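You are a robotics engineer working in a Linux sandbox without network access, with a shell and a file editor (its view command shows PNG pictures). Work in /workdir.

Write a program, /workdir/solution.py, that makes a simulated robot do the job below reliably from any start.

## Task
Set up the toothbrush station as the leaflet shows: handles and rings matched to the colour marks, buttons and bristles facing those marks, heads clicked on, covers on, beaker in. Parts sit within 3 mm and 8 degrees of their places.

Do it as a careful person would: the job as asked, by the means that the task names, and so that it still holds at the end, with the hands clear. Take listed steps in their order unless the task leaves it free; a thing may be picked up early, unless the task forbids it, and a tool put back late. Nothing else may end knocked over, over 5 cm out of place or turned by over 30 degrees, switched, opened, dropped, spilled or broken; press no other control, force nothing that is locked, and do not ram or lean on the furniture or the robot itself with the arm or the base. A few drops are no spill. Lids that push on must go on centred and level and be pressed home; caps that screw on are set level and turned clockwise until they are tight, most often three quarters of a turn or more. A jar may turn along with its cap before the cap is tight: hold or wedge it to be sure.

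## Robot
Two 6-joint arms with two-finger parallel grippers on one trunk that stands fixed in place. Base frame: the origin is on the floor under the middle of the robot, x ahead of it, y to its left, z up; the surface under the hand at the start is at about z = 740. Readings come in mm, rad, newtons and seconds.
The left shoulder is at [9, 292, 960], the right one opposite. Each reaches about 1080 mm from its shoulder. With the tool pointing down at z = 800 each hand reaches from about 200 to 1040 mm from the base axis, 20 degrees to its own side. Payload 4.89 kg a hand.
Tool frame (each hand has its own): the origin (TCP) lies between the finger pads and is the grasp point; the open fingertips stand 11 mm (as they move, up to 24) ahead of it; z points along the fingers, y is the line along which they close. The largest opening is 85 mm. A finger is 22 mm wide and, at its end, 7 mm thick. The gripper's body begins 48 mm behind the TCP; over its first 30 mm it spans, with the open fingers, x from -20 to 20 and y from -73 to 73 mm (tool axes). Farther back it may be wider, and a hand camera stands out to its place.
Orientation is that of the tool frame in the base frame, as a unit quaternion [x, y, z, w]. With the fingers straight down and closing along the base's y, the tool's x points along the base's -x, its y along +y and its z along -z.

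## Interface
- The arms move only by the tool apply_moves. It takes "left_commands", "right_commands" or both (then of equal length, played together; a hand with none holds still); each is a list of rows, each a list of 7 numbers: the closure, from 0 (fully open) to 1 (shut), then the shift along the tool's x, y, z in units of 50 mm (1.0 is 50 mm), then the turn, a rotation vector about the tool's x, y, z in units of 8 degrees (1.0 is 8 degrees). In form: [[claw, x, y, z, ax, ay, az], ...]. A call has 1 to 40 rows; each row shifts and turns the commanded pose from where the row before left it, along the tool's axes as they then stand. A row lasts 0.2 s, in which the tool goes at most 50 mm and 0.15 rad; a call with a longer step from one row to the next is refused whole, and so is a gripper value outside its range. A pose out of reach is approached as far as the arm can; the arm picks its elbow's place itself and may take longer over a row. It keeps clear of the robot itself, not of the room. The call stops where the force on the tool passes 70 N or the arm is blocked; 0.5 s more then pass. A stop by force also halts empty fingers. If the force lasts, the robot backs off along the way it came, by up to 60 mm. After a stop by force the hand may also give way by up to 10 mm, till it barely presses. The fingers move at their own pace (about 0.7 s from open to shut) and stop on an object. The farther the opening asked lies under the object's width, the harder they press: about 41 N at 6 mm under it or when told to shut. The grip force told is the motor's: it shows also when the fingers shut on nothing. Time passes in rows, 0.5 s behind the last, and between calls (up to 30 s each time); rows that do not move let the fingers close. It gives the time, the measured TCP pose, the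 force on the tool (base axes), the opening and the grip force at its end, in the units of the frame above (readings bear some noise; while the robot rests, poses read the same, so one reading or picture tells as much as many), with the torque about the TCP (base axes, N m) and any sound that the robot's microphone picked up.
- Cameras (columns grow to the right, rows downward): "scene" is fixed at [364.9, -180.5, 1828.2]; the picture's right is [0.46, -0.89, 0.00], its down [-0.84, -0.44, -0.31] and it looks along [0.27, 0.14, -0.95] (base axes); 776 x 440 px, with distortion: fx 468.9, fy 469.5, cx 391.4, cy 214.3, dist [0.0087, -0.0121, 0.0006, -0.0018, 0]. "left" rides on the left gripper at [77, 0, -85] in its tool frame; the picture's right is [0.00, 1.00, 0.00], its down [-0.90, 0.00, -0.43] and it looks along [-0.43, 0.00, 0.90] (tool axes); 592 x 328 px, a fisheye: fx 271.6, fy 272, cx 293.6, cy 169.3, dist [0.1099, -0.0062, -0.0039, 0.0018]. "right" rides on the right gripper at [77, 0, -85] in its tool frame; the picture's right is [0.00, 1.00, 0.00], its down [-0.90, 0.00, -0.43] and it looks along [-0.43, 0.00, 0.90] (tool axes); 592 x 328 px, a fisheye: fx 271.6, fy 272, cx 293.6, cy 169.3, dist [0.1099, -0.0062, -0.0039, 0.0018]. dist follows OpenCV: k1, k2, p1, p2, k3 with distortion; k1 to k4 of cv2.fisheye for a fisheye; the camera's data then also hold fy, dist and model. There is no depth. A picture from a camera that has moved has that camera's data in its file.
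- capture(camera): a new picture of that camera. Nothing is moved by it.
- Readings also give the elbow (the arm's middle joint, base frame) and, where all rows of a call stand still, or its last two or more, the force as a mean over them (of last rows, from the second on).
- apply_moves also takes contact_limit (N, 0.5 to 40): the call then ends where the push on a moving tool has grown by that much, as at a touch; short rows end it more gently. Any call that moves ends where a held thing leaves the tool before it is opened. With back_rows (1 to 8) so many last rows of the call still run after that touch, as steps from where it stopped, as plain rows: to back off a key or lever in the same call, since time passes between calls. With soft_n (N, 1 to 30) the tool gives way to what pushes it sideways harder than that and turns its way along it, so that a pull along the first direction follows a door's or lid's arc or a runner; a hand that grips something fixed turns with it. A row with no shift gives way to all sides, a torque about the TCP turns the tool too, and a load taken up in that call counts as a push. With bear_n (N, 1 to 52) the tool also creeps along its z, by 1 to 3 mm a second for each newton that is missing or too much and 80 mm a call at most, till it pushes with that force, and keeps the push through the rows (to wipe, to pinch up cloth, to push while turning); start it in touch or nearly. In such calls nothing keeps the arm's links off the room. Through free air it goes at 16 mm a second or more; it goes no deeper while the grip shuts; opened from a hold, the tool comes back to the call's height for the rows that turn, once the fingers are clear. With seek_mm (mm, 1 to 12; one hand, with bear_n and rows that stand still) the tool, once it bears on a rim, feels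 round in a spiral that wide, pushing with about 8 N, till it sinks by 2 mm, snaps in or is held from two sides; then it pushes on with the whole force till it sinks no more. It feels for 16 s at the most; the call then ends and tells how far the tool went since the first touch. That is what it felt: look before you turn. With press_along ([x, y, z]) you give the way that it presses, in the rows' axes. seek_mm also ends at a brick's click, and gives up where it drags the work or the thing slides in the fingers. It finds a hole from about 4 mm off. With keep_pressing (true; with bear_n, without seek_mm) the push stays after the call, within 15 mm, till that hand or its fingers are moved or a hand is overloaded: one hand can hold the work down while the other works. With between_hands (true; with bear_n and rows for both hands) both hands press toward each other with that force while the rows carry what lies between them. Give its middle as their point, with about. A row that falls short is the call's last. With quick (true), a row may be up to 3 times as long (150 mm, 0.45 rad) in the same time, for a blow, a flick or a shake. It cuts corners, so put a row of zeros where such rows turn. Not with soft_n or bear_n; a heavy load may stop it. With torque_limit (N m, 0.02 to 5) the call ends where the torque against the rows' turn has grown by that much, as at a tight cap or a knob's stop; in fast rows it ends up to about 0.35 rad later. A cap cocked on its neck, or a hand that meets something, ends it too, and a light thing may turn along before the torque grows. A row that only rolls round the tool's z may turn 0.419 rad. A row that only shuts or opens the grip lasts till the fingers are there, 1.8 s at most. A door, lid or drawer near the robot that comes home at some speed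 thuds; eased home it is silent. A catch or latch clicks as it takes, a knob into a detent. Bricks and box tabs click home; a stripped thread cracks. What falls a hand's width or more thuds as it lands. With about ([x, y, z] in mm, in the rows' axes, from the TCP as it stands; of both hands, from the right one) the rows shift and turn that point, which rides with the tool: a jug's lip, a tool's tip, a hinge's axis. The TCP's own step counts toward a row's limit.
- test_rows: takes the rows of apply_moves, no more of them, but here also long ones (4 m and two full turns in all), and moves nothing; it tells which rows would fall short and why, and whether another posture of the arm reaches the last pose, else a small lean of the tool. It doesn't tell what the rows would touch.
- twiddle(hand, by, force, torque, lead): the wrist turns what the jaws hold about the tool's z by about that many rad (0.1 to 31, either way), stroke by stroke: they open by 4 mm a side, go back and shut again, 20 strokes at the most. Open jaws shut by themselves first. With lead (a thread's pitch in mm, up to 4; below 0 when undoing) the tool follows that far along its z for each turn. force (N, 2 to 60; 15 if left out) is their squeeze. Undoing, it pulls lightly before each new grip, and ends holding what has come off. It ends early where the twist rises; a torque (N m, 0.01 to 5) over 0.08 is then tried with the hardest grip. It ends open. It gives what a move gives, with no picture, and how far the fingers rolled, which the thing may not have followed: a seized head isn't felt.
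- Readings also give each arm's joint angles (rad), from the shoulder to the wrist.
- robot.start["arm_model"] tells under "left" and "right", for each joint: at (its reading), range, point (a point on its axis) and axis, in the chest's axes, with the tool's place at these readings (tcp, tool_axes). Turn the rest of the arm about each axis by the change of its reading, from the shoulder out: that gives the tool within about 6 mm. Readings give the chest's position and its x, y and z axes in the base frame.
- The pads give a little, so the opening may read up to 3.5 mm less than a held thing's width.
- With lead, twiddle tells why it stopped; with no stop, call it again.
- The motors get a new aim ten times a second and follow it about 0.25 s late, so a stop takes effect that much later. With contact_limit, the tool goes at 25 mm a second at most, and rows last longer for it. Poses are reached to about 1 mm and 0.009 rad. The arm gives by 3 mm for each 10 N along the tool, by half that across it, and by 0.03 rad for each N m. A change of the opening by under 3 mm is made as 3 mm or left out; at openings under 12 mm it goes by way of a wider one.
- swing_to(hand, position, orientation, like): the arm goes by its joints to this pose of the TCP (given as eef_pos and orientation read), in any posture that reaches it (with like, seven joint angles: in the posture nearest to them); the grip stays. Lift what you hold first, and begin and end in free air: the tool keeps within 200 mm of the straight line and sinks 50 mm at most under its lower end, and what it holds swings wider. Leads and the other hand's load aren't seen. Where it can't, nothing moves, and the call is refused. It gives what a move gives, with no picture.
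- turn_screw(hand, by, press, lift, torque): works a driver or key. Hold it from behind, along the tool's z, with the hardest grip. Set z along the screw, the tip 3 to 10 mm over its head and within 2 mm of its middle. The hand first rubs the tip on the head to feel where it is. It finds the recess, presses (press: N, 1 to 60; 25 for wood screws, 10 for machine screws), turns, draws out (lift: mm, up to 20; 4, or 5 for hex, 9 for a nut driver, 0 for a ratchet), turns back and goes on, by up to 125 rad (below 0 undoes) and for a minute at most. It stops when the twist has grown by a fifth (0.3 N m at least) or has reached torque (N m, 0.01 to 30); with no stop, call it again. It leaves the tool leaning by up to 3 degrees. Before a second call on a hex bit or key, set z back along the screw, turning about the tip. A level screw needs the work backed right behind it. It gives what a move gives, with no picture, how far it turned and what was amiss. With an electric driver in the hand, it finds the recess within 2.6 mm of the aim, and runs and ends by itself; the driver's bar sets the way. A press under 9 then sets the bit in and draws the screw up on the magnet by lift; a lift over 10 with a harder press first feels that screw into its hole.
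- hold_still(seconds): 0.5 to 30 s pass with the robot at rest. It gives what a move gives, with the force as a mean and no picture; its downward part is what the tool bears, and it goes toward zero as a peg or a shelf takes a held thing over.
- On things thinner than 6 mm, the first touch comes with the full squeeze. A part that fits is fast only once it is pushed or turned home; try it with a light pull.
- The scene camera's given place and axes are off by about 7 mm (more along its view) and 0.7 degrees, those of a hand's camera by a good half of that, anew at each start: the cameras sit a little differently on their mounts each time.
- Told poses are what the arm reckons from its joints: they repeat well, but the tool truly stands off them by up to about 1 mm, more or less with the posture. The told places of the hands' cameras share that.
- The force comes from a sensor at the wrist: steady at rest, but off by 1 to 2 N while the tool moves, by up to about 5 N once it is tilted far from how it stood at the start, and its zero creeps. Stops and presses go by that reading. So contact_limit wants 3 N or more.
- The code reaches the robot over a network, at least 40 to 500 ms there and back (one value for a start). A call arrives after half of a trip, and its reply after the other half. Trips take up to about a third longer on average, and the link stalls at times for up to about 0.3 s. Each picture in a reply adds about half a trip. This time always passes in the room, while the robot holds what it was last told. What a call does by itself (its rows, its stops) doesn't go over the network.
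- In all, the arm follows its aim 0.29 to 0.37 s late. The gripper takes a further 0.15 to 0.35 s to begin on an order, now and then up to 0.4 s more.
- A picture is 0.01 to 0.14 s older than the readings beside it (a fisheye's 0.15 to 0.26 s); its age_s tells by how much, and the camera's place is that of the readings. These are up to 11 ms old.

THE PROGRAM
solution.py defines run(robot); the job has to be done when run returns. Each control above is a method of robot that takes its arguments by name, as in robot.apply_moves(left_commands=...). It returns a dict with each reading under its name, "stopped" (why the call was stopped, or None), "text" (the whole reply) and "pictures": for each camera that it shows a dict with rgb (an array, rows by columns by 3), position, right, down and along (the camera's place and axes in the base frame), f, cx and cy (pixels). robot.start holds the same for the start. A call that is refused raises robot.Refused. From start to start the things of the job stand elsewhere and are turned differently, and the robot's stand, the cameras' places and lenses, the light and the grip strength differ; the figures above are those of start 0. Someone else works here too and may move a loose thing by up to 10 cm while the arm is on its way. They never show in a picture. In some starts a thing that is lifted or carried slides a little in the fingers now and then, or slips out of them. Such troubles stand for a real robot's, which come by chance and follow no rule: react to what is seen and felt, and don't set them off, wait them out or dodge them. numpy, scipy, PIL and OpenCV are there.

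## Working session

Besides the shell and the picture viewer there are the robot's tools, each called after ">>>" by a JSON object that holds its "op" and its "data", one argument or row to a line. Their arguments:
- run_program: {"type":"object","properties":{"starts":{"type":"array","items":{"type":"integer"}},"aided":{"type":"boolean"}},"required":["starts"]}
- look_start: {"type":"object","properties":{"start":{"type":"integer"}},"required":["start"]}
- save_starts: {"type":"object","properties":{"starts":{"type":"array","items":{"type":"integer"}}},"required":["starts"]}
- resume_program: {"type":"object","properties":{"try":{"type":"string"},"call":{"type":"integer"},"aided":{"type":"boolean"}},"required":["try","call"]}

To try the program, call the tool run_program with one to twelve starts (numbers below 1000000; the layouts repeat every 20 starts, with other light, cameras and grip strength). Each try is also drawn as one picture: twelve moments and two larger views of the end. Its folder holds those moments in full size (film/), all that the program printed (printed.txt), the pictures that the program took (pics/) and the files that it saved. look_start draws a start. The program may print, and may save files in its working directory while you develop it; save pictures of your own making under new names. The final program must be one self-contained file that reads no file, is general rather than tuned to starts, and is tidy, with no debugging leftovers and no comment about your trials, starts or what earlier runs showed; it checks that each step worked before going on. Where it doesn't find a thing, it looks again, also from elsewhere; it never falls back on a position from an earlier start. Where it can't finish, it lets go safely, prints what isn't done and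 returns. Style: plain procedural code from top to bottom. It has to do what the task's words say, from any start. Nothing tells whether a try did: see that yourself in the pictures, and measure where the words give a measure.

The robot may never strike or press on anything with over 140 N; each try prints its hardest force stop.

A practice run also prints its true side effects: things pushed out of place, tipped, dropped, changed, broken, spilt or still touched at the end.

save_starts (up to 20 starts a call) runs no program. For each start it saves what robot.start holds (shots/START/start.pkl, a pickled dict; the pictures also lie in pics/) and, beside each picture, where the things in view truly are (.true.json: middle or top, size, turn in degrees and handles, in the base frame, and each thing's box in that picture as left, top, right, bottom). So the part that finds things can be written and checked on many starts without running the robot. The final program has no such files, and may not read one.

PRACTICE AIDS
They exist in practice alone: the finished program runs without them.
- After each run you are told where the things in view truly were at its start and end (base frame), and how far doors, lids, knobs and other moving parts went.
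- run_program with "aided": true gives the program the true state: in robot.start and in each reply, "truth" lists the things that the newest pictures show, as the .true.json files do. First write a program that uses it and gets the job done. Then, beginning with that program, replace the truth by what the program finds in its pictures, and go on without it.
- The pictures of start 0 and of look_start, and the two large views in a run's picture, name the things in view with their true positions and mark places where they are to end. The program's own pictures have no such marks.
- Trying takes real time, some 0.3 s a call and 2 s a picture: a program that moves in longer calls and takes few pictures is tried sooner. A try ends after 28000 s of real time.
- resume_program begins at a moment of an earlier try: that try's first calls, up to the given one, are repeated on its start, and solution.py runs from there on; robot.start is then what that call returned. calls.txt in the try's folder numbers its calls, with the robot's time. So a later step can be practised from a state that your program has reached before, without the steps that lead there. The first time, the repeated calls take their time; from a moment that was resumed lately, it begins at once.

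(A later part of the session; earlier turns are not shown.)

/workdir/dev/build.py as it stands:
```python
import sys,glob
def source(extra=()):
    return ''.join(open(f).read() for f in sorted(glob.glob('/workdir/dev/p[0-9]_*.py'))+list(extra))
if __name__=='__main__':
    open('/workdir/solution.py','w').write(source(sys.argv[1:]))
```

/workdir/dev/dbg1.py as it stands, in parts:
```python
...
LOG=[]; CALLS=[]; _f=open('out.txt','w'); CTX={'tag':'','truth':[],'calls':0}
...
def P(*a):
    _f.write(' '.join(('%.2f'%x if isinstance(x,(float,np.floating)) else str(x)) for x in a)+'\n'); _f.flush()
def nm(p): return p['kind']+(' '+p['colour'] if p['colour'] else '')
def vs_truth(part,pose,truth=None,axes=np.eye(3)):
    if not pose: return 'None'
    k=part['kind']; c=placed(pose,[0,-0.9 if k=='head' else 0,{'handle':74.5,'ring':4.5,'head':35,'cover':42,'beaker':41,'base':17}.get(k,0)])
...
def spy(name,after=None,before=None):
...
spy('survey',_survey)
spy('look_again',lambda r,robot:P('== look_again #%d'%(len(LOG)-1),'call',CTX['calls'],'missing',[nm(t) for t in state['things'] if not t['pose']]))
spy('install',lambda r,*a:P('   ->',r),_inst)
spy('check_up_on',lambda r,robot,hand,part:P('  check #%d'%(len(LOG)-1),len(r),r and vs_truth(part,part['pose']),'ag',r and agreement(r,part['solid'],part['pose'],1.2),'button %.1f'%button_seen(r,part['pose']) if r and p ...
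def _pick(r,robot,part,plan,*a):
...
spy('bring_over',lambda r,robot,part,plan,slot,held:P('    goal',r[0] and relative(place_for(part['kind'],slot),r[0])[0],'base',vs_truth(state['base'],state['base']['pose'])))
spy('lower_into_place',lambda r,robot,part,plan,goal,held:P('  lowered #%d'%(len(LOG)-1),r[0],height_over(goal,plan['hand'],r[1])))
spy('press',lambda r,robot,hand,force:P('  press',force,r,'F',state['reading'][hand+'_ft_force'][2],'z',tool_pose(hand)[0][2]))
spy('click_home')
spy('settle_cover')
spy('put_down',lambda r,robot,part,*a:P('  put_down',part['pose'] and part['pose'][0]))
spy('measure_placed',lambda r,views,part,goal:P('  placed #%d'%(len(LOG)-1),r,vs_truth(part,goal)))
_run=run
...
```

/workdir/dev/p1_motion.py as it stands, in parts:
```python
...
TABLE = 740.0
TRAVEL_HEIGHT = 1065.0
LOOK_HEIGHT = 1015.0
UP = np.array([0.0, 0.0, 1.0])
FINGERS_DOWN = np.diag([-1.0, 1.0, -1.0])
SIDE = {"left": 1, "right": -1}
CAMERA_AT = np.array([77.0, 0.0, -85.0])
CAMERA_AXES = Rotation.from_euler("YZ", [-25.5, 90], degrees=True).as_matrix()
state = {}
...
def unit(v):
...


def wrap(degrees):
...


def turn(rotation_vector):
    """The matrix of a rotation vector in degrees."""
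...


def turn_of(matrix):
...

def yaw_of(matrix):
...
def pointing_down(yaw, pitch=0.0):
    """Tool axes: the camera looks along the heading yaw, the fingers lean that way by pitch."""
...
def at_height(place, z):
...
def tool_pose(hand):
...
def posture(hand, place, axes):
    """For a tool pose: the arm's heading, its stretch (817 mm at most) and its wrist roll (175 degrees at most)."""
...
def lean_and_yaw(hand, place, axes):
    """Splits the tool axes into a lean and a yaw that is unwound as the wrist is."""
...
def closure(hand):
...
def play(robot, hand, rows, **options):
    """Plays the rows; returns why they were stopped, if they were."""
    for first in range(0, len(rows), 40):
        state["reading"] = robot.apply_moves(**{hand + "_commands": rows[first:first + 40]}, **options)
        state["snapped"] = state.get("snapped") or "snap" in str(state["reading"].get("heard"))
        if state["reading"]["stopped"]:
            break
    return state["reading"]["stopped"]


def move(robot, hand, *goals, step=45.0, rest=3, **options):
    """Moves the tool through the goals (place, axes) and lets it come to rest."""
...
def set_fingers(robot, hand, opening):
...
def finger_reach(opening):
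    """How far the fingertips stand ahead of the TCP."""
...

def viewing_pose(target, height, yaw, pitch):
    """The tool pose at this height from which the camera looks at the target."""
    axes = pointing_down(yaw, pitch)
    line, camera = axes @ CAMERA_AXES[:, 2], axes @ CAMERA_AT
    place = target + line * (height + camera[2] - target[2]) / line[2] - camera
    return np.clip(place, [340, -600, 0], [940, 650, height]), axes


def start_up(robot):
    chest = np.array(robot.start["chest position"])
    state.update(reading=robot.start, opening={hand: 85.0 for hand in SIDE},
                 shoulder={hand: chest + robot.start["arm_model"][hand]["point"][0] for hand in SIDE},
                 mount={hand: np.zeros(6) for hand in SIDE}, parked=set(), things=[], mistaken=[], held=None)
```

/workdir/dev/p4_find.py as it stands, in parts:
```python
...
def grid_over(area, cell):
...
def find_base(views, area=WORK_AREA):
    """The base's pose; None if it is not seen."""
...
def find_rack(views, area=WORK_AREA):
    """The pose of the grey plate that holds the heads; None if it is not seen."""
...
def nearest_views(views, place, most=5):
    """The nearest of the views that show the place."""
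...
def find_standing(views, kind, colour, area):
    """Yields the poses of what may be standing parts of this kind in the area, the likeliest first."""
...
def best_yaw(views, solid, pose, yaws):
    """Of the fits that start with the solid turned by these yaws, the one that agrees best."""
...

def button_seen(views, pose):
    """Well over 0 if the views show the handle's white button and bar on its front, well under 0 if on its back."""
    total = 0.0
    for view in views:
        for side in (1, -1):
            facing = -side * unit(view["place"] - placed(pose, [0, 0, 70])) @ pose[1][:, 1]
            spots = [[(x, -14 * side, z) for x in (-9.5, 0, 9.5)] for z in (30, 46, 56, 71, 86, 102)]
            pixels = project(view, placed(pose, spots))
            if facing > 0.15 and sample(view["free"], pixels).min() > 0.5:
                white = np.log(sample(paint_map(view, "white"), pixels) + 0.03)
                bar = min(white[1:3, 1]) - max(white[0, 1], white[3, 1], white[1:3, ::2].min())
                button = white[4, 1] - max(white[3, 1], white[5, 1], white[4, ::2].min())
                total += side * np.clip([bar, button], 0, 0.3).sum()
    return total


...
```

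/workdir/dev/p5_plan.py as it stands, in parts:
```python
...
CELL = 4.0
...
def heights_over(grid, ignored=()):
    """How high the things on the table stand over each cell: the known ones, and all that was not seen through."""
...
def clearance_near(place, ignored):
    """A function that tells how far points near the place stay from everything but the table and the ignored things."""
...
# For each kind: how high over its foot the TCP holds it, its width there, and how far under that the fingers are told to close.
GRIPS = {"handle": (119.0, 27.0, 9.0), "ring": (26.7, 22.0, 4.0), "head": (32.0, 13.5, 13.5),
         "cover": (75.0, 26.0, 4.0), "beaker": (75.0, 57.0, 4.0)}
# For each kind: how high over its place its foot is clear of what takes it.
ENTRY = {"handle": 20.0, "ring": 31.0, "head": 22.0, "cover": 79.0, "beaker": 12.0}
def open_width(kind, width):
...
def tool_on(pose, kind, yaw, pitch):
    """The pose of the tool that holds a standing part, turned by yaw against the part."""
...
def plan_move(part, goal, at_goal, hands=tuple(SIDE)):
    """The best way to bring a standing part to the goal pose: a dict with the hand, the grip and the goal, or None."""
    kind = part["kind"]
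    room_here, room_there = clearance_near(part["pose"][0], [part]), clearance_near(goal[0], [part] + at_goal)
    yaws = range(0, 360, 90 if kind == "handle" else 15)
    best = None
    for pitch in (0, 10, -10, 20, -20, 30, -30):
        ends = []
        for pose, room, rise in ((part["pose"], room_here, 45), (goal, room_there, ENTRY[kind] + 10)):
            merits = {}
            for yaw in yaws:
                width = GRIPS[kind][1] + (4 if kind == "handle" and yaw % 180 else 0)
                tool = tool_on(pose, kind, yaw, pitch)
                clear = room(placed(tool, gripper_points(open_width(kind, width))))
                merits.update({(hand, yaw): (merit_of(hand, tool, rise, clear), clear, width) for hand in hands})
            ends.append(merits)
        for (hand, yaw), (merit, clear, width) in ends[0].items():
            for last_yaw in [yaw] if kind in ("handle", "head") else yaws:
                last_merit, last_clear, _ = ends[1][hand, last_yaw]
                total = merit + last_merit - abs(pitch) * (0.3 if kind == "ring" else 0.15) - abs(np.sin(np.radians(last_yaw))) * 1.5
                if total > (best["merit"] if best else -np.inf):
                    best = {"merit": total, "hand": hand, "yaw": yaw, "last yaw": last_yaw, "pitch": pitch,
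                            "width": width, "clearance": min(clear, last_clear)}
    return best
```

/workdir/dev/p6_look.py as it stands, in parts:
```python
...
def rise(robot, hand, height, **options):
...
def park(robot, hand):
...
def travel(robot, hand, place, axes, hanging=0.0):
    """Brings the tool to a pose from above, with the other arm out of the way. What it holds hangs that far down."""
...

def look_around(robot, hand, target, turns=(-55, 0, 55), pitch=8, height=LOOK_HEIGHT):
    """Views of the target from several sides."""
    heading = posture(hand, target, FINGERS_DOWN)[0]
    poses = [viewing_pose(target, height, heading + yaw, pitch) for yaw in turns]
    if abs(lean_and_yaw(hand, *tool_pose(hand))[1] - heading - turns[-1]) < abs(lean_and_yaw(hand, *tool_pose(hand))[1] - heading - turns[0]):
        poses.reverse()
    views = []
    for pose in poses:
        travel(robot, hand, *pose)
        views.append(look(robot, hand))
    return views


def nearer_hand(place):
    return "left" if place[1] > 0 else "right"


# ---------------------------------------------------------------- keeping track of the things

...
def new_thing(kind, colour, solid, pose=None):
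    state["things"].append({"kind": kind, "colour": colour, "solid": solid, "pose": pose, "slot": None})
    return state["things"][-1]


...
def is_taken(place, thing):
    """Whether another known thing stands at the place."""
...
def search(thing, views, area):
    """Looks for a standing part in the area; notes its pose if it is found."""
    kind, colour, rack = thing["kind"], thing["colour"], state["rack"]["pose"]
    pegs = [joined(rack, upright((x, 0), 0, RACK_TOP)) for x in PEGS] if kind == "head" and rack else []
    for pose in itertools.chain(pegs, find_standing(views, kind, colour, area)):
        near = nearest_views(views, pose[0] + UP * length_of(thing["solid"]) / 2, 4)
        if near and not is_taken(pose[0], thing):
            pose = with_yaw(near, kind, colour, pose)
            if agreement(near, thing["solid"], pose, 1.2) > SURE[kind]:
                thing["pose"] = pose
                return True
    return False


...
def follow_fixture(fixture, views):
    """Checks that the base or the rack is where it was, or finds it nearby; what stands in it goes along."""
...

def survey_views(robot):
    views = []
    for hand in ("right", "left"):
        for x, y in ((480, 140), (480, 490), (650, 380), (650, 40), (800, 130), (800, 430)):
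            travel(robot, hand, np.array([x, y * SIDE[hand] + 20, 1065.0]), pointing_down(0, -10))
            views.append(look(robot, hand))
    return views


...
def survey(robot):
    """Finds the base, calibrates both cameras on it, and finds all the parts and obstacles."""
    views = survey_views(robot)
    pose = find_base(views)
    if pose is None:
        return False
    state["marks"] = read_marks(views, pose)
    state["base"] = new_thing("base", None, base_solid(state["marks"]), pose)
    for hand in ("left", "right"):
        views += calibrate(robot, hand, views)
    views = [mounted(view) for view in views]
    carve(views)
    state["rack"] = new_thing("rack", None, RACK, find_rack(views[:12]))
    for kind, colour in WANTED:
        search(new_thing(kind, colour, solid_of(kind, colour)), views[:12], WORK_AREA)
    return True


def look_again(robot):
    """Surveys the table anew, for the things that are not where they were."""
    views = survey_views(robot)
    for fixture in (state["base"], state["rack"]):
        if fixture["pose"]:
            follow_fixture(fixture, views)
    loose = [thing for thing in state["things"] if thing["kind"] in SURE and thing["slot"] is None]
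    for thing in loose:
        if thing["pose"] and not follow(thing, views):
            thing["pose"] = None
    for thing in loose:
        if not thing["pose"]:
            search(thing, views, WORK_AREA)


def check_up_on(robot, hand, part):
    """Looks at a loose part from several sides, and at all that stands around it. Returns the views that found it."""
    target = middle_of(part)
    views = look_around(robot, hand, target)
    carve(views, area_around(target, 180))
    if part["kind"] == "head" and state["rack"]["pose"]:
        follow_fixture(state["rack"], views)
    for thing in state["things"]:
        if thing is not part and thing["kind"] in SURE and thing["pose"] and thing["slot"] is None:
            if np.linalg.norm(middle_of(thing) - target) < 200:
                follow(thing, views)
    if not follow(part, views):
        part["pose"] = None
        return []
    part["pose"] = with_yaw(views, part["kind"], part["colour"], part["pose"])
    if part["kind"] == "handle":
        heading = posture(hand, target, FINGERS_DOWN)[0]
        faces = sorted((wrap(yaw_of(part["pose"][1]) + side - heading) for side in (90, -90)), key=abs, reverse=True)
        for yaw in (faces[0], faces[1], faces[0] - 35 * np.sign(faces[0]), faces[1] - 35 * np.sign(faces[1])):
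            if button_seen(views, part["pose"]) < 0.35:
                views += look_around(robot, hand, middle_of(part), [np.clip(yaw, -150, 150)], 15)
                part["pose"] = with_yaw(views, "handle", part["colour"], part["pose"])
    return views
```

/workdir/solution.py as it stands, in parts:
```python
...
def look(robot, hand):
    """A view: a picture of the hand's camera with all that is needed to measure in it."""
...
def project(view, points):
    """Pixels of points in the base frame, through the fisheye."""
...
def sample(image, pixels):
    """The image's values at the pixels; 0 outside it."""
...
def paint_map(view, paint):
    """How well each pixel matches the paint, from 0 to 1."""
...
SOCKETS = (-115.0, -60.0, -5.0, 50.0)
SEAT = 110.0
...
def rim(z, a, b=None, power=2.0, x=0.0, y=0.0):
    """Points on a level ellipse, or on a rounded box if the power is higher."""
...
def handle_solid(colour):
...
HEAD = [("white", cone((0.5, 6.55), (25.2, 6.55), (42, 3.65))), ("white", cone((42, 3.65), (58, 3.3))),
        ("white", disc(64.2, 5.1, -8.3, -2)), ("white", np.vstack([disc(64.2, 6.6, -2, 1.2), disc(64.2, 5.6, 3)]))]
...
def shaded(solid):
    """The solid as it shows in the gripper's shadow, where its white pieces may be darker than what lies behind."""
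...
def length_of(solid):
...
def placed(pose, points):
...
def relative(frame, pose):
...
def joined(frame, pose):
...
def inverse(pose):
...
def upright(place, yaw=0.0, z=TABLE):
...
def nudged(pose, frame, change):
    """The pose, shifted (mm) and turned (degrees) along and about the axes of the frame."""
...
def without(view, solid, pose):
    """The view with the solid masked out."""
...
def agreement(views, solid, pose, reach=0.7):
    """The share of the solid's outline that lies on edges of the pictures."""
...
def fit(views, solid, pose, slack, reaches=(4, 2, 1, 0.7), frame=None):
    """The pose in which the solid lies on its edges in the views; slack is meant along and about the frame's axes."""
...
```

```bash
cd /workdir && python3 - <<'EOF'
def sub(f,a,b):
    s=open(f).read(); assert s.count(a)==1,(f,a,s.count(a)); open(f,'w').write(s.replace(a,b))
f='dev/p1_motion.py'
sub(f,'''def viewing_pose(target, height, yaw, pitch):
    """The tool pose at this height from which the camera looks at the target."""
    axes = pointing_down(yaw, pitch)
    line, camera = axes @ CAMERA_AXES[:, 2], axes @ CAMERA_AT
    place = target + line * (height + camera[2] - target[2]) / line[2] - camera
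    return np.clip(place, [340, -600, 0], [940, 650, height]), axes
''','''def viewing_pose(hand, target, height, yaw, pitch):
    """The tool pose at this height from which the camera looks at the target, leaned outward if the arm needs that."""
    outward = turn([0, 0, posture(hand, target, FINGERS_DOWN)[0]]) @ [0, -1, 0]
    for lean in range(0, 28, 3):
        axes = turn(outward * lean) @ pointing_down(yaw, pitch)
        line, camera = axes @ CAMERA_AXES[:, 2], axes @ CAMERA_AT
        place = target + line * (height + camera[2] - target[2]) / line[2] - camera
        place = np.clip(place, [340, -600, 0], [940, 650, height])
        if posture(hand, place, axes)[1] <= 810:
            break
    return place, axes
''')
sub(f,'''state["snapped"] = state.get("snapped") or "snap"''','''state["snapped"] |= "snap"''')
sub(f,'''parked=set(), things=[], mistaken=[], held=None)''','''parked=set(), things=[], marks=[], held=None, snapped=False)''')

f='dev/p4_find.py'
s=open(f).read(); s=s[:s.index('def button_seen')]
s+='''def button_seen(views, colour, pose):
    """Well over 0 if the views show a handle's white button and bar on its front, or its back blank; under 0 if it is the other way round."""
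    total = 0.0
    for view, side in itertools.product(views, (1, -1)):
        facing = -side * unit(view["place"] - placed(pose, [0, 0, 70])) @ pose[1][:, 1]
        pixels = project(view, placed(pose, [[(x, -14 * side, z) for x in (-9.5, 0, 9.5)] for z in (30, 46, 56, 71, 86, 102)]))
        if facing > 0.15 and sample(view["free"], pixels).min() > 0.5:
            white = np.log(sample(paint_map(view, "white"), pixels) + 0.03)
            bar = min(white[1:3, 1]) - max(white[0, 1], white[3, 1], white[1:3, ::2].min())
            button = white[4, 1] - max(white[3, 1], white[5, 1], white[4, ::2].min())
            blank = max(bar, button) < 0.08 and sample(paint_map(view, colour), pixels[[1, 2, 4], 1]).min() > 0.6
            total += side * (-0.3 if blank else np.clip([bar, button], 0, 0.3).sum())
    return total


def along_bristles(views, pose):
    """The pose of a head, turned to the direction of its bristles in those views that show them from the side."""
    grid = grid_over((-9.0, 9.1, -8.4, -1.9), 0.2)
    points = placed(pose, np.dstack([grid, np.full(grid.shape[:2], 64.2)]))
    slopes = np.zeros(1)
    for view in views:
        if abs(unit(view["place"] - points[45, 16]) @ pose[1][:, 1]) < 0.45:
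            pixels = project(view, points)
            grey = sample(view["rgb"], pixels) @ [0.3, 0.55, 0.15]
            slope = ndimage.gaussian_filter(grey, 1.5, order=(1, 0)) + 1j * ndimage.gaussian_filter(grey, 1.5, order=(0, 1))
            slope *= ndimage.minimum_filter(sample(view["free"], pixels), 9) > 0.99
            slopes = np.append(slopes, slope[5:-5, 5:-5])
    angles, yaw = wrap(2 * np.angle(slopes, deg=True)) / 2, 0.0
    for _ in range(8):
        weights = abs(slopes) ** 2 * np.exp(-0.5 * ((angles - yaw) / 15) ** 2)
        yaw = weights @ angles / (weights.sum() + 1e-9)
    return pose[0], pose[1] @ turn([0, 0, yaw])


def with_yaw(views, kind, colour, pose):
    """The pose of a standing handle or head with its yaw measured."""
    if kind == "head":
        return best_yaw(views, HEAD, pose, range(0, 360, 24))
    if kind == "handle":
        pose = best_yaw(views, handle_solid(colour), pose, range(0, 180, 20))
        return pose if button_seen(views, colour, pose) > 0 else (pose[0], pose[1] @ turn([0, 0, 180]))
    return pose


def with_fine_yaw(far_views, close_views, part, pose):
    """The pose of a standing handle or head with its yaw, which is roughly known, measured closely."""
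    if part["kind"] in ("handle", "head"):
        pose = fit(far_views + close_views, shaded(part["solid"]), pose, (2, 2, 0, 0, 0, 5), (2, 1, 0.7))
    pose = fit(close_views[-2:], shaded(part["solid"]), pose, (2, 2, 0, 0, 0, 0), (2, 1, 0.7))
    return along_bristles(close_views, pose) if part["kind"] == "head" else pose
'''
open(f,'w').write(s)

f='dev/p5_plan.py'
sub(f,'''"head": (32.0, 13.5, 13.5),''','''"head": (32.0, 13.0, 13.0),''')
sub(f,'''    room_here, room_there = clearance_near(part["pose"][0], [part]), clearance_near(goal[0], [part] + at_goal)
    yaws = range(0, 360, 90 if kind == "handle" else 15)
''','''    room_here = clearance_near(part["pose"][0], [part] if part["slot"] is None else at_goal)
    room_there = clearance_near(goal[0], [part] + at_goal)
    yaws = GRIP_YAWS.get(kind, range(0, 360, 15))
''')
sub(f,'''# For each kind: how high over its place''','''# Handles and the eight-sided stems of the heads are held by their flats.
GRIP_YAWS = {"handle": range(0, 360, 90), "head": np.arange(22.5, 360, 45)}
# For each kind: how high over its place''')
sub(f,'''for last_yaw in [yaw] if kind in ("handle", "head") else yaws:''','''for last_yaw in [yaw] if kind in GRIP_YAWS else yaws:''')
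sub(f,'''    poses = [viewing_pose(target, height, heading + yaw, pitch) for yaw in turns]
    if abs(lean_and_yaw(hand, *tool_pose(hand))[1] - heading - turns[-1]) < abs(lean_and_yaw(hand, *tool_pose(hand))[1] - heading - turns[0]):
        poses.reverse()
    views = []
    for pose in poses:
        travel(robot, hand, *pose)
        views.append(look(robot, hand))
    return views
''','''    now = lean_and_yaw(hand, *tool_pose(hand))[1] - heading
    views = []
    for yaw in turns if abs(now - turns[0]) <= abs(now - turns[-1]) else turns[::-1]:
        travel(robot, hand, *viewing_pose(hand, target, height, heading + yaw, pitch))
        if state["opening"][hand] < 85:
            set_fingers(robot, hand, 85.0)
        views.append(look(robot, hand))
    return views
''')
sub(f,'''def look_around(robot, hand, target, turns=(-55, 0, 55), pitch=8, height=LOOK_HEIGHT):''','''def look_around(robot, hand, target, turns, pitch=8, height=LOOK_HEIGHT):''')
sub(f,'''

def nearer_hand(place):
    return "left" if place[1] > 0 else "right"
''','')

f='dev/p6_look.py'
sub(f,'''    state["things"].append({"kind": kind, "colour": colour, "solid": solid, "pose": pose, "slot": None})
''','''    """Notes a thing. Its pose is None while it is held or missing; its slot is the place in the base where it stands."""
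    state["things"].append({"kind": kind, "colour": colour, "solid": solid, "pose": pose, "slot": None,
                            "home": False, "done": False, "tries": 0, "not at": None})
''')
sub(f,'''    for pose in itertools.chain(pegs, find_standing(views, kind, colour, area)):
        near = nearest_views(views, pose[0] + UP * length_of(thing["solid"]) / 2, 4)
        if near and not is_taken(pose[0], thing):
''','''    not_at, thing["not at"] = thing["not at"], None
    for pose in itertools.chain(pegs, find_standing(views, kind, colour, area)):
        near = nearest_views(views, pose[0] + UP * length_of(thing["solid"]) / 2, 4)
        if near and not is_taken(pose[0], thing) and (not_at is None or np.linalg.norm(pose[0] - not_at) > 10):
''')
sub(f,'''                thing["pose"] = pose
                return True
    return False
''','''                thing.update(pose=pose, slot=None, home=False)
                return True
    return False
''')
sub(f,'''def survey_views(robot):
    views = []
    for hand in ("right", "left"):
        for x, y in ((480, 140), (480, 490), (650, 380), (650, 40), (800, 130), (800, 430)):
            travel(robot, hand, np.array([x, y * SIDE[hand] + 20, 1065.0]), pointing_down(0, -10))
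            views.append(look(robot, hand))
    return views
''','''def survey_views(robot, round_number):
    """Views of the whole table, from other sides in each round."""
    yaw = (0, 40, -40)[round_number % 3]
    views = []
    for hand in ("right", "left"):
        for x, y in ((480, 140), (480, 490), (650, 380), (650, 40), (800, 130), (800, 430)):
            travel(robot, hand, np.array([x, y * SIDE[hand] + 20, 1065.0]), pointing_down(yaw, -10))
            if state["opening"][hand] < 85:
                set_fingers(robot, hand, 85.0)
            views.append(look(robot, hand))
    return views
''')
sub(f,'''    views = survey_views(robot)
    pose = find_base(views)
    if pose is None:
        return False
''','''    for round_number in range(3):
        views = survey_views(robot, round_number)
        pose = find_base(views)
        if pose:
            break
    else:
        return False
''')
sub(f,'''def look_again(robot):
    """Surveys the table anew, for the things that are not where they were."""
    views = survey_views(robot)
    for fixture in (state["base"], state["rack"]):
        if fixture["pose"]:
            follow_fixture(fixture, views)
''','''def look_again(robot, round_number):
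    """Surveys the table anew, for the things that are not where they were."""
    views = survey_views(robot, round_number)
    follow_fixture(state["base"], views)
    if not (state["rack"]["pose"] and follow_fixture(state["rack"], views)):
        state["rack"]["pose"] = find_rack(views)
''')
sub(f,'''    views = look_around(robot, hand, target)
''','''    views = look_around(robot, hand, target, np.array([-55, 0, 55]) + (0, 28, -28)[part["tries"] % 3])
    part["tries"] += 1
''')
sub(f,'''        part["pose"] = None
        return []
''','''        part.update({"pose": None, "slot": None, "home": False, "not at": part["pose"][0]})
        return []
''')
sub(f,'''if button_seen(views, part["pose"]) < 0.35:''','''if button_seen(views, part["colour"], part["pose"]) < 0.5:''')
EOF
cat > dev/p7_work.py <<'EOF'


# ---------------------------------------------------------------- picking up and holding

def let_go(robot, part, plan):
    set_fingers(robot, plan["hand"], open_width(part["kind"], plan["width"]))
    state["held"] = None


def over_top(part):
    """How far the tool has to rise from its grip until the fingertips are over the part's top."""
    return length_of(part["solid"]) - GRIPS[part["kind"]][0] + 24


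def pick_up(robot, part, plan, views):
    """Goes down to a standing part, looking at it on the way, and grips it. Returns its pose in the tool frame."""
    hand, kind, solid = plan["hand"], part["kind"], shaded(part["solid"])
    close_views = []
    let_go(robot, part, plan)
    for lift in (over_top(part) + 55, over_top(part) + 10, 0):
        place, axes = tool_on(part["pose"], kind, plan["yaw"], plan["pitch"])
        if not close_views:
            stopped = travel(robot, hand, place + UP * lift, axes)
        else:
            above = at_height(place, tool_pose(hand)[0][2]), axes
            stopped = move(robot, hand, above, (place + UP * lift, axes), step=5.0, contact_limit=4)
        close_views.append(look(robot, hand))
        pose = with_fine_yaw(views, close_views, part, part["pose"])
        if stopped or agreement(close_views[-1:], solid, pose, 1.0) < 0.25:
            return None
        part["pose"] = pose
    place, axes = tool_on(part["pose"], kind, plan["yaw"], plan["pitch"])
    shift, twist = relative(tool_pose(hand), (place, axes))
    if np.linalg.norm(shift[:2]) > 1.3 or np.linalg.norm(turn_of(twist)) > 2:
        move(robot, hand, (place, axes), step=2.0, contact_limit=4)
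    if abs(set_fingers(robot, hand, plan["width"] - GRIPS[kind][2]) - plan["width"]) > 2.2:
        let_go(robot, part, plan)
        return None
    view = look(robot, hand)
    place, axes = relative(view["tool"], part["pose"])
    pose = fit([view], solid, joined(view["tool"], (place * [1, 0, 1], axes)), (0.3, 0.3, 0, 0, 0, 0), (1.2, 0.7))
    part.update(pose=None, slot=None)
    state.update(held=part, snapped=False)
    return relative(view["tool"], pose)


def is_holding(hand):
    return state["reading"][hand + "_gripper_width"] > state["opening"][hand] + 1.3


def measure_held(view, part, held):
    """The pose of the held part in the tool frame: as it was, unless the view shows that it slid or swung."""
    tool, solid = view["tool"], shaded(part["solid"])
    pads = placed(tool, UP * 12), pointing_down(yaw_of(tool[1]))
    known = joined(tool, held)
    best, to_beat = known, agreement([view], solid, known, 0.6) * 1.15 + 0.05
    for slide, swing in [(slide, 0) for slide in (0, -5, 5, 10, 15, 20, 26)] + [(0, swing) for swing in (-12, -5, 5, 12)]:
        start = nudged(known, pads, np.array([0, 0, slide, 0, swing, 0.0]))
        pose = fit([view], solid, start, (0, 0.2, 4, 0, 2, 0), (3, 1.5, 0.7), pads)
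        share = agreement([view], solid, pose, 0.6)
        if share > to_beat:
            best, to_beat = pose, share
    return relative(tool, best)


# ---------------------------------------------------------------- putting in place

# For each kind, in the leaflet's order: how high its foot ends over the handle's foot (the beaker's: over the table).
LIFTS = {"handle": 0.0, "ring": 118.0, "head": 127.0, "cover": 118.0, "beaker": 22.0}
# For each fit: the heights over its place from which and to which a part is lowered, the heights between which
# it stops once the fit guides it, and the step by which it feels for the fit.
FITS = {"handle": (24, -1.5, -5, 13, 1.2), "ring": (35, -1.5, -5, 5.5, 1.6), "head": (26, 6, 8, 18.5, 1.2),
        "cover": (83, 55, 50, 60, 1.2), "cover over ring": (12.5, -1.5, -5, 5, 0.9), "beaker": (16, -1.5, -5, 7.5, 1.6)}
SEARCH = np.array([(0, 0), (1, 0), (-1, 0), (0, 1), (0, -1), (2, 0), (-2, 0), (1, 1), (-1, -1), (1, -1), (-1, 1), (0, 0)], float)


def stack_of(slot):
    return [thing for thing in state["things"] if thing["slot"] == slot]


def place_for(kind, slot):
    """The pose in which a part is to end, by the base alone."""
    spot = (SEAT, 0, LIFTS[kind]) if kind == "beaker" else (SOCKETS[slot], 0, 14 + LIFTS[kind])
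    return joined(state["base"]["pose"], (np.array(spot), np.eye(3)))


def measure_goal(views, kind, slot):
    """The pose in which a part is to end, from close views of the handle that takes it, which may lean in its socket."""
    goal = place_for(kind, slot)
    if kind in ("handle", "beaker") or not views:
        return goal
    solid = [(paint, points + UP * LIFTS[thing["kind"]]) for thing in stack_of(slot) for paint, points in shaded(thing["solid"])]
    solid[0] = solid[0][0], np.maximum(solid[0][1], [-99, -99, 30])
    foot = fit(views, solid, place_for("handle", slot), (0.2, 0.2, 0, 1, 1, 0), (2.5, 1.2, 0.6))
    return at_height(placed(foot, UP * (145 if kind == "head" else 127)), goal[0][2]), goal[1]


def tool_for(goal, held, lift, shift=(0.0, 0.0)):
    """The tool pose that holds the part so high over the goal, shifted along and across the fingers."""
    place, axes = joined(goal, inverse(held))
    across = unit(axes[:, 1] * [1, 1, 0])
    return place + UP * lift + np.cross(UP, across) * shift[0] + across * shift[1], axes


def height_over(goal, hand, held):
    return placed(tool_pose(hand), held[0])[2] - goal[0][2]


def bring_over(robot, part, plan, slot, held):
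    """Carries the part to just over its place. Returns that place, if it was found, and the part's pose in the hand."""
    hand, kind, base = plan["hand"], part["kind"], state["base"]
    spin = turn([0, 0, plan["last yaw"] - plan["yaw"]])
    views = []
    rise(robot, hand, tool_pose(hand)[0][2] + 30, step=8.0, rest=0)
    for _ in range(9):
        if not is_holding(hand):
            break
        goal = measure_goal(views[1:], kind, slot)
        goal = goal[0], goal[1] @ spin
        if len(views) == 3:
            return goal, held
        if views:
            move(robot, hand, tool_for(goal, held, ENTRY[kind] + (30 if len(views) == 1 else 7)), step=5.0, contact_limit=5)
        else:
            place, axes = tool_for(goal, held, 0)
            travel(robot, hand, at_height(place, TRAVEL_HEIGHT), axes, hanging=held[0][2])
        if is_holding(hand):
            view = look(robot, hand)
            held, before = measure_held(view, part, held), base["pose"]
            views.append(without(view, part["solid"], joined(view["tool"], held)))
            if not follow_fixture(base, views[-2:]) or np.linalg.norm(base["pose"][0] - before[0]) > 6:
                views = []
    return None, held


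def feel_down(robot, part, hand, goal, held, fit_name):
    """Lowers the part gently, a little further aside each time it meets a rim. Tells whether the fit now guides it."""
    start, aim, lowest, highest, step = FITS[fit_name]
    for shift in SEARCH * step:
        move(robot, hand, tool_for(goal, held, start, shift), step=3.0, contact_limit=5)
        move(robot, hand, tool_for(goal, held, aim, shift), step=1.5, contact_limit=4)
        if is_holding(hand):
            held = measure_held(look(robot, hand), part, held)
        height = height_over(goal, hand, held)
        if lowest < height < highest or state["snapped"]:
            return True, held
        if not is_holding(hand):
            break
        rise(robot, hand, tool_pose(hand)[0][2] + max(3, start - height), step=5.0)
    return False, held


def lower_into_place(robot, part, hand, goal, held):
    """Tells whether the part could be lowered into its fit. A cover has to pass the bristles first, and then the ring."""
    if part["kind"] != "cover":
        return feel_down(robot, part, hand, goal, held, part["kind"])
    bristles = goal[0] - 1.5 * state["base"]["pose"][1][:, 1], goal[1]
    guided, held = feel_down(robot, part, hand, bristles, held, "cover")
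    if guided:
        move(robot, hand, tool_for(goal, held, 40), step=3.0, contact_limit=5, rest=0)
        _, held = feel_down(robot, part, hand, goal, held, "cover over ring")
    return guided, held


def press(robot, hand, force):
    """Presses straight down, unless the head has snapped home already; tells whether it has."""
    if not state["snapped"]:
        play(robot, hand, [[closure(hand), 0, 0, 0, 0, 0, 0]] * 10, bear_n=force, press_along=(-UP @ tool_pose(hand)[1]).tolist())
    return state["snapped"]


def click_home(robot, part, plan, goal):
    """Pushes a head down its shaft until it snaps: by its stem, and if that is not enough, with the fingertips on its top."""
    hand = plan["hand"]
    if press(robot, hand, 28) or press(robot, hand, 35):
        return
    let_go(robot, part, plan)
    axes = pointing_down(yaw_of(tool_pose(hand)[1]))
    top = goal[0] + UP * (length_of(HEAD) + finger_reach(0))
    rise(robot, hand, top[2] + 25, step=10.0)
    set_fingers(robot, hand, 0)
    move(robot, hand, (top + UP * 25, axes))
    if move(robot, hand, (top + UP * 2, axes), step=2.0, contact_limit=4) and not press(robot, hand, 42):
        press(robot, hand, 52)
    rise(robot, hand, top[2] + 20, step=10.0)


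def true_up(robot, part, hand, goal, held):
    """Turns a gripped part, which is home, to face its mark. A head turns its handle along, so they share the error."""
    place, axes = joined(tool_pose(hand), held)
    twist = wrap(yaw_of(goal[1]) - yaw_of(axes)) * (0.5 if part["kind"] == "head" else 1.0)
    move(robot, hand, tool_for((place, turn([0, 0, twist]) @ axes), held, 0))


def inspect(robot, part, hand, goal):
    """Backs off from a part that was let go at the goal, looking at it. Returns its pose; None if it is not there."""
    close_views = [look(robot, hand)]
    for lift in (10, 55):
        rise(robot, hand, max(tool_pose(hand)[0][2] + 10, goal[0][2] + length_of(part["solid"]) + 24 + lift), step=15.0)
        close_views.insert(0, look(robot, hand))
    far_views = look_around(robot, hand, goal[0] + UP * length_of(part["solid"]) / 2, (-55, 55))
    views, solid = far_views + close_views, shaded(part["solid"])
    poses = [fit(views, solid, (goal[0] + UP * lift, goal[1]), (1, 1, 3, 0, 0, 0), (3, 1.5, 0.7)) for lift in (0, 4.5, 9, 15, 21)]
    pose = max(poses, key=lambda pose: agreement(views, solid, pose, 1.0))
    if agreement(views, solid, pose, 1.2) < 0.2:
        return None
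    pose = with_fine_yaw(far_views, close_views, part, pose)
    if part["kind"] == "handle" and button_seen(views, part["colour"], pose) < -0.25:
        return pose[0], pose[1] @ turn([0, 0, 180])
    return pose


def free_spot(near):
    """A place on the table with room around it."""
    grid = grid_over((440.0, 760.0, -420.0, 480.0), CELL)
    room = ndimage.distance_transform_edt(heights_over(grid) < 3) * CELL
    merit = np.minimum(room, 95) - 0.1 * np.linalg.norm(grid - near[:2], axis=-1)
    return grid.reshape(-1, 2)[merit.argmax()]


def put_down(robot, part, plan, held):
    """Stands the held part on a free place of the table."""
    hand = plan["hand"]
    if is_holding(hand):
        spot = at_height(free_spot(tool_pose(hand)[0]), TABLE)
        goal = upright(spot, posture(hand, spot, FINGERS_DOWN)[0] - yaw_of(inverse(held)[1]))
        travel(robot, hand, *tool_for(goal, held, 45), hanging=held[0][2])
    if is_holding(hand):
        held = measure_held(look(robot, hand), part, held)
        move(robot, hand, tool_for(goal, held, 30), tool_for(goal, held, -6), step=2.0, contact_limit=3)
        part["pose"] = goal
    let_go(robot, part, plan)


def install(robot, part, slot, hand):
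    """Brings a part to its place, or sets it right there, and notes how it stands then."""
    kind = part["kind"]
    views = check_up_on(robot, hand, part)
    goal = place_for(kind, slot)
    plan = views and plan_move(part, goal, stack_of(slot), [hand])
    held = plan and pick_up(robot, part, plan, views)
    if not held:
        return
    was_home = part["home"]
    if was_home:
        true_up(robot, part, hand, goal, held)
    else:
        goal, held = bring_over(robot, part, plan, slot, held)
        guided, held = lower_into_place(robot, part, hand, goal, held) if goal else (False, held)
        if not guided:
            put_down(robot, part, plan, held)
            return
        if kind == "head":
            click_home(robot, part, plan, goal)
    let_go(robot, part, plan)
    part["pose"] = inspect(robot, part, hand, goal)
    if part["pose"]:
        shift, axes = relative(goal, part["pose"])
        twist = abs(yaw_of(axes)) if kind in GRIP_YAWS else 0.0
        part["slot"] = slot
        part["home"] = (was_home or state["snapped"]) if kind == "head" else np.linalg.norm(shift) < 3.5 and twist < 30
        part["done"] = part["home"] and twist < (8 if was_home else 5)


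# ---------------------------------------------------------------- the job

def open_slots(kind):
    slots = [len(SOCKETS)] if kind == "beaker" else range(len(SOCKETS))
    return [slot for slot in slots if not any(thing["kind"] == kind and thing["done"] for thing in stack_of(slot))]


def next_job(kind):
    """Of the parts of this kind and the places open for them: a part, its slot and the hand for it."""
    jobs = []
    for slot in open_slots(kind):
        parts = [thing for thing in stack_of(slot) if thing["kind"] == kind] or [
            thing for thing in stack_of(None) if thing["kind"] == kind and thing["pose"]
            and (thing["colour"] is None or thing["colour"] == state["marks"][slot])]
        plans = [(plan_move(part, place_for(kind, slot), stack_of(slot)), part, slot) for part in parts]
        plans = [(plan["merit"] - 10 * part["tries"], plan, part, slot) for plan, part, slot in plans if plan]
        if plans:
            jobs.append(max(plans, key=lambda job: job[0]))
    if not jobs:
        return None
    _, plan, part, slot = (max if kind in ("handle", "ring") else min)(jobs, key=lambda job: job[0])
    return part, slot, plan["hand"]


def do_step(robot, kind):
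    """Puts all the parts of one kind in place; tells whether that worked."""
    surveys = 0
    for _ in range(16):
        job = next_job(kind)
        if job:
            install(robot, *job)
        elif open_slots(kind) and surveys < 4:
            look_again(robot, surveys)
            surveys += 1
        else:
            break
    return not open_slots(kind)


def run(robot):
    start_up(robot)
    if survey(robot):
        for kind in LIFTS:
            if not do_step(robot, kind):
                break
    for hand in SIDE:
        park(robot, hand)
    for kind in LIFTS:
        if open_slots(kind):
            print(f"Not done: {len(open_slots(kind))} {kind}(s) not in place.")
EOF
python3 - <<'EOF'
def sub(f,a,b):
    s=open(f).read(); assert s.count(a)==1,(f,a,s.count(a)); open(f,'w').write(s.replace(a,b))
f='/workdir/dev/dbg1.py'
sub(f,"button_seen(r,part['pose'])","button_seen(r,part['colour'],part['pose'])")
sub(f,"spy('install',lambda r,*a:P('   ->',r),_inst)","spy('install',lambda r,robot,part,*a:P('   ->',bool(part['done']),'home',bool(part['home'])),_inst)")
sub(f,"spy('look_again',lambda r,robot:","spy('look_again',lambda r,robot,n:")
sub(f,"spy('lower_into_place',lambda r,robot,part,plan,goal,held:P('  lowered #%d'%(len(LOG)-1),r[0],height_over(goal,plan['hand'],r[1])))",
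 "spy('feel_down',lambda r,robot,part,hand,goal,held,nme:P('  lowered #%d'%(len(LOG)-1),r[0],height_over(goal,hand,r[1]),'pecks',len(LOG)-CTX['n0']),lambda *a:CTX.update(n0=len(LOG)))")
sub(f,"spy('settle_cover')","spy('true_up',lambda r,*a:P('  true_up'))")
sub(f,"spy('measure_placed',lambda r,views,part,goal:P('  placed #%d'%(len(LOG)-1),r,vs_truth(part,goal)))",
 "spy('inspect',lambda r,robot,part,hand,goal:(LOG[-1].update(goal=goal,placed=r,name=nm(part)),P('  placed #%d'%(len(LOG)-1),r and relative(goal,r)[0],r and 'twist %.1f'%yaw_of(relative(goal,r)[1]),r and vs_truth(part,r))))")
EOF
python3 dev/build.py dev/dbg1.py && python3 -c "
import ast;ast.parse(open('/workdir/solution.py').read())" && ls tmp | tr '\n' ' ' && cat tmp/sum.py
```

```text
a.py a1.py a2.py a3.py a4.py a5.py a6.py a7.py a8.py b1.py b2.py b3.py b4.py b5.py built.py c3.py c4.py c5.py c6.py c7.py c8.py c9.py cal.py cal0.pkl crop.py crop2.py ds.py heads.pkl ims0.pkl ims1.pkl inhand.py m.png m2.png moved.py o.txt o0 o1 ov0.png ov1.png ov2.png ov3.png overview.py sec.sh show.py sum.py t0.py t1.py t2.py things0.pkl things1.pkl things10.pkl things11.pkl things12.pkl things13.pkl things14.pkl things15.pkl things16.pkl things17.pkl things18.pkl things19.pkl things2.pkl things3.pkl things4.pkl things5.pkl things6.pkl things7.pkl things8.pkl things9.pkl truths.py yaws.py import sys,re
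for d in sys.argv[1:]:
    print('#',d); h=''
    for l in open(f'/workdir/runs/{d}/out.txt'):
        l=re.sub(' +',' ',l.rstrip().replace('np.float64','')).replace('[ ','[')
        if l.startswith('== install'): h=' '.join(l.split()[2:l.split().index('t')]).replace('slot ','s').replace('call ','c'); continue
        m=re.match(r' placed #\d+ (\S+)',l)
        bad=('False' in l and 'press 28' not in l) or 'None' in l or '!!' in l or ' held #' in l or 'look_again' in l or 'put_down' in l or 'Error' in l or 'File' in l or ('press' in l and not re.search('press (28|35)',l)) or l.startswith('== ') or l.startswith(' *')
        b=re.search(r'button (\S+)',l)
        if b and float(b[1])<.35: bad=True
        if m and m[1]!='None' and abs(float(m[1]))>2.5: bad=True
        y=re.search(r'pick.*yaw([+-]\d+)',l)
        if y and abs(int(y[1]))>3: bad=True
        if bad: print(' ',h,'|',l[:150]); h=''Traceback (most recent call last):
  File "<stdin>", line 92, in <module>
  File "<stdin>", line 2, in sub
AssertionError: ('dev/p5_plan.py', '    poses = [viewing_pose(target, height, heading + yaw, pitch) for yaw in turns]\n    if abs(lean_and_yaw(hand, *tool_pose(hand))[1] - heading - turns[-1]) < abs(lean_and_yaw(hand, *tool_pose(hand))[1] - heading - turns[0]):\n        poses.reverse()\n    views = []\n    for pose in poses:\n        travel(robot, hand, *pose)\n        views.append(look(robot, hand))\n    return views\n', 0)
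```

```bash
cd /workdir && grep -n "def look_around" -A16 dev/p5_plan.py dev/p6_look.py | cut -c1-200; grep -n "nearer_hand" dev/p*.py; wc -l dev/p*.py
```

```text
dev/p6_look.py:35:def look_around(robot, hand, target, turns=(-55, 0, 55), pitch=8, height=LOOK_HEIGHT):
dev/p6_look.py-36-    """Views of the target from several sides."""
dev/p6_look.py-37-    heading = posture(hand, target, FINGERS_DOWN)[0]
dev/p6_look.py-38-    poses = [viewing_pose(target, height, heading + yaw, pitch) for yaw in turns]
dev/p6_look.py-39-    if abs(lean_and_yaw(hand, *tool_pose(hand))[1] - heading - turns[-1]) < abs(lean_and_yaw(hand, *tool_pose(hand))[1] - heading - turns[0]):
dev/p6_look.py-40-        poses.reverse()
dev/p6_look.py-41-    views = []
dev/p6_look.py-42-    for pose in poses:
dev/p6_look.py-43-        travel(robot, hand, *pose)
dev/p6_look.py-44-        views.append(look(robot, hand))
dev/p6_look.py-45-    return views
dev/p6_look.py-46-
dev/p6_look.py-47-
dev/p6_look.py-48-def nearer_hand(place):
dev/p6_look.py-49-    return "left" if place[1] > 0 else "right"
dev/p6_look.py-50-
dev/p6_look.py-51-
dev/p6_look.py:48:def nearer_hand(place):
  169 dev/p1_motion.py
   78 dev/p2_camera.py
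  214 dev/p3_shapes.py
  177 dev/p4_find.py
  125 dev/p5_plan.py
  226 dev/p6_look.py
  314 dev/p7_work.py
 1303 total
```

```bash
cd /workdir && python3 - <<'EOF'
def sub(f,a,b):
    s=open(f).read(); assert s.count(a)==1,(f,a,s.count(a)); open(f,'w').write(s.replace(a,b))
f='dev/p6_look.py'
sub(f,'''    poses = [viewing_pose(target, height, heading + yaw, pitch) for yaw in turns]
    if abs(lean_and_yaw(hand, *tool_pose(hand))[1] - heading - turns[-1]) < abs(lean_and_yaw(hand, *tool_pose(hand))[1] - heading - turns[0]):
        poses.reverse()
    views = []
    for pose in poses:
        travel(robot, hand, *pose)
        views.append(look(robot, hand))
    return views
''','''    now = lean_and_yaw(hand, *tool_pose(hand))[1] - heading
    return [look_from(robot, hand, *viewing_pose(hand, target, height, heading + yaw, pitch))
            for yaw in (turns if abs(now - turns[0]) <= abs(now - turns[-1]) else turns[::-1])]
''')
sub(f,'''def look_around(robot, hand, target, turns=(-55, 0, 55), pitch=8, height=LOOK_HEIGHT):''','''def look_from(robot, hand, place, axes):
    travel(robot, hand, place, axes)
    if state["opening"][hand] < 85:
        set_fingers(robot, hand, 85.0)
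    return look(robot, hand)


def look_around(robot, hand, target, turns, pitch=8, height=LOOK_HEIGHT):''')
sub(f,'''

def nearer_hand(place):
    return "left" if place[1] > 0 else "right"
''','')
sub(f,'''    state["things"].append({"kind": kind, "colour": colour, "solid": solid, "pose": pose, "slot": None})
''','''    """Notes a thing. Its pose is None while it is held or missing; its slot is the place in the base where it stands."""
    state["things"].append({"kind": kind, "colour": colour, "solid": solid, "pose": pose, "slot": None,
                            "home": False, "done": False, "tries": 0, "not at": None})
''')
sub(f,'''    for pose in itertools.chain(pegs, find_standing(views, kind, colour, area)):
        near = nearest_views(views, pose[0] + UP * length_of(thing["solid"]) / 2, 4)
        if near and not is_taken(pose[0], thing):
''','''    not_at, thing["not at"] = thing["not at"], None
    for pose in itertools.chain(pegs, find_standing(views, kind, colour, area)):
        near = nearest_views(views, pose[0] + UP * length_of(thing["solid"]) / 2, 4)
        if near and not is_taken(pose[0], thing) and (not_at is None or np.linalg.norm(pose[0] - not_at) > 10):
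''')
sub(f,'''                thing["pose"] = pose
                return True
    return False
''','''                thing.update(pose=pose, slot=None, home=False)
                return True
    return False
''')
sub(f,'''def survey_views(robot):
    views = []
    for hand in ("right", "left"):
        for x, y in ((480, 140), (480, 490), (650, 380), (650, 40), (800, 130), (800, 430)):
            travel(robot, hand, np.array([x, y * SIDE[hand] + 20, 1065.0]), pointing_down(0, -10))
            views.append(look(robot, hand))
    return views
''','''def survey_views(robot, round_number):
    """Views of the whole table, from other sides in each round."""
    axes = pointing_down((0, 40, -40)[round_number % 3], -10)
    return [look_from(robot, hand, np.array([x, y * SIDE[hand] + 20, 1065.0]), axes) for hand in ("right", "left")
            for x, y in ((480, 140), (480, 490), (650, 380), (650, 40), (800, 130), (800, 430))]
''')
sub(f,'''    views = survey_views(robot)
    pose = find_base(views)
    if pose is None:
        return False
''','''    for round_number in range(3):
        views = survey_views(robot, round_number)
        pose = find_base(views)
        if pose:
            break
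    else:
        return False
''')
sub(f,'''def look_again(robot):
    """Surveys the table anew, for the things that are not where they were."""
    views = survey_views(robot)
    for fixture in (state["base"], state["rack"]):
        if fixture["pose"]:
            follow_fixture(fixture, views)
''','''def look_again(robot, round_number):
    """Surveys the table anew, for the things that are not where they were."""
    views = survey_views(robot, round_number)
    follow_fixture(state["base"], views)
    if not (state["rack"]["pose"] and follow_fixture(state["rack"], views)):
        state["rack"]["pose"] = find_rack(views)
''')
sub(f,'''    views = look_around(robot, hand, target)
''','''    views = look_around(robot, hand, target, np.array([-55, 0, 55]) + (0, 28, -28)[part["tries"] % 3])
    part["tries"] += 1
''')
sub(f,'''        part["pose"] = None
        return []
''','''        part.update({"pose": None, "slot": None, "home": False, "not at": part["pose"][0]})
        return []
''')
sub(f,'''if button_seen(views, part["pose"]) < 0.35:''','''if button_seen(views, part["colour"], part["pose"]) < 0.5:''')
EOF
python3 dev/build.py dev/dbg1.py && sed -n 1,14p dev/p6_look.py; for f in tmp/a[5-8].py; do echo "## $f"; head -c 900 $f; done
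```

```text
# ---------------------------------------------------------------- getting about

def rise(robot, hand, height, **options):
    place, axes = tool_pose(hand)
    return move(robot, hand, (at_height(place, height), axes), **options)


def park(robot, hand):
    if hand not in state["parked"]:
        if tool_pose(hand)[0][2] < LOOK_HEIGHT - 5:
            rise(robot, hand, TRAVEL_HEIGHT, rest=0)
        move(robot, hand, (np.array([470.0, 530.0 * SIDE[hand], 1080.0]), pointing_down(0)), rest=0)
## tmp/a5.py
exec(open('/workdir/dev/off.py').read())
OUT={}
E={1:[]}
for s in range(20):
    Vs,T=cal_views(s); old=dict(state['mount'])
    for t in T: t['centre']=np.array(t['centre'],float)
    tb=[t for t in T if 'base' in t['name']][0]
    for k in (1,):
        if k:
            state['mount']={h:np.zeros(6) for h in SIDE}; Vs=[mounted(v) for v in Vs]
            p=upright(tb['centre'],tb['yaw']); state['base']=dict(pose=p,solid=base_solid(read_marks(Vs,p)))
            for h in SIDE: measure_mount(h,[v for v in Vs if v['hand']==h])
            Vs=[mounted(v) for v in Vs]; OUT[s]=dict(state['mount'])
        for t in T:
            kd,col=kind_of(t)
            if kd in('ring','beaker'):
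                for h in SIDE:
                    nv=nearest_views([v for v in Vs if v['hand']==h],t['centre'],3)
                    if len(nv)==3 and np.linalg.norm(nv[2]['place']-t['centre'])<470:
        ## tmp/a6.py
exec(open('/workdir/dev/off.py').read())
C=pickle.load(open('dev/cal20b.pkl','rb'))
for s in range(0,20,2):
    Vs,T=cal_views(s); state['mount']=C[s]; Vs=[mounted(v) for v in Vs]
    tb=[t for t in T if 'base' in t['name']][0]
    p=upright(tb['centre'],tb['yaw']); S=base_solid(read_marks(Vs,p)); out=[]
    for h in SIDE:
        vs=[v for v in Vs if v['hand']==h]; tips=[fingertip_sighting(v) for v in vs]
        def sh(v,x): return dict(shifted(v,state['mount'][h]+x[6:12]),focal=v['focal']*(1+x[12]/100),middle=v['middle']+x[13:15],dist=v['dist']+[x[15]/100,0,0,0])
        def so(x): return [(sh(v,x),S,nudged(p,p,x)) for v in vs]+[(sh(v,x),so_,v['tool']) for v,so_ in tips]
        x=settle(so,(5,5,1,1,1,3,5,5,5,1,1,1,1,5,5,2),(3,2,1,1)); out.append(x[[2,3,4,12,13,14,15]])
    print(s,*out)
## tmp/a7.py
exec(open('/workdir/dev/off.py').read())
L=load_run('018_start4'); r0=None
ims=[]
for i in list(range(0,4))+list(range(12,22))+list(range(76,90))+[132,135]:
    v=V(L[i]); tv,S=fingertip_sighting(v); r=relative(v['tool'],v['told']); r0=r[1] if r0 is None else r0
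    print(i,v['hand'][0],v['opening'],relative(v['tool'],fit([tv],S,v['tool'],(0,5,0,0,0,0),(2,1,.6)))[0][1].round(2),r[0],turn_of(r[1]@r0.T),'yaw %.0f roll %.0f'%(yaw_of(v['tool'][1]),posture(v['hand'],*v['tool'])[2]),v['tool'][0].round())
    if i in (83,84,85,86): ims.append(255*(v['rgb'][160:250,240:350]/255)**.6)
save(ims,4,scale=4)
## tmp/a8.py
exec(open('/workdir/dev/off.py').read())
ims=[];R={};CH=[]
for s in range(6):
    L=load_run(f'018_start{s}')
    for i,l in enumerate(L):
        if l.get('part')=='head' and l['tag']=='pick_up':
            S=shaded(HEAD); vs=[V(L[j]) for j in (i-3,i-2,i-1)]
            p=joined(l['tool'],l['before']); p=upright(p[0],yaw_of(p[1]),748)
            p=fit(vs,S,p,(3,3,0,0,0,8),(2.5,1.5,1,.7))
            residuals(vs[2:],S,p,R)
            q=fit(vs[2:],S,p,(3,3,5,0,6,8),(1.5,1,.7,.7)); v=V(l)
            q2=fit([v],S,p,(3,3,5,0,6,8),(1.5,1,.7,.7))
            print(s,i,'yaw %.0f'%yaw_of(l['before'][1]),'w',l['width'],relative(v['tool'],p)[0],'open free',relative(p,q)[0],turn_of(relative(p,q)[1]),'shut free',relative(p,q2)[0],turn_of(relative(p,q2)[1]))
            if len(ims)<6 and i%2: ims.append(np.clip(255*(draw(vs[2],S,p,75,4,1.)/255.)**.7,0,255)[:,150:450])
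show_res(R); save(ims,6)
```

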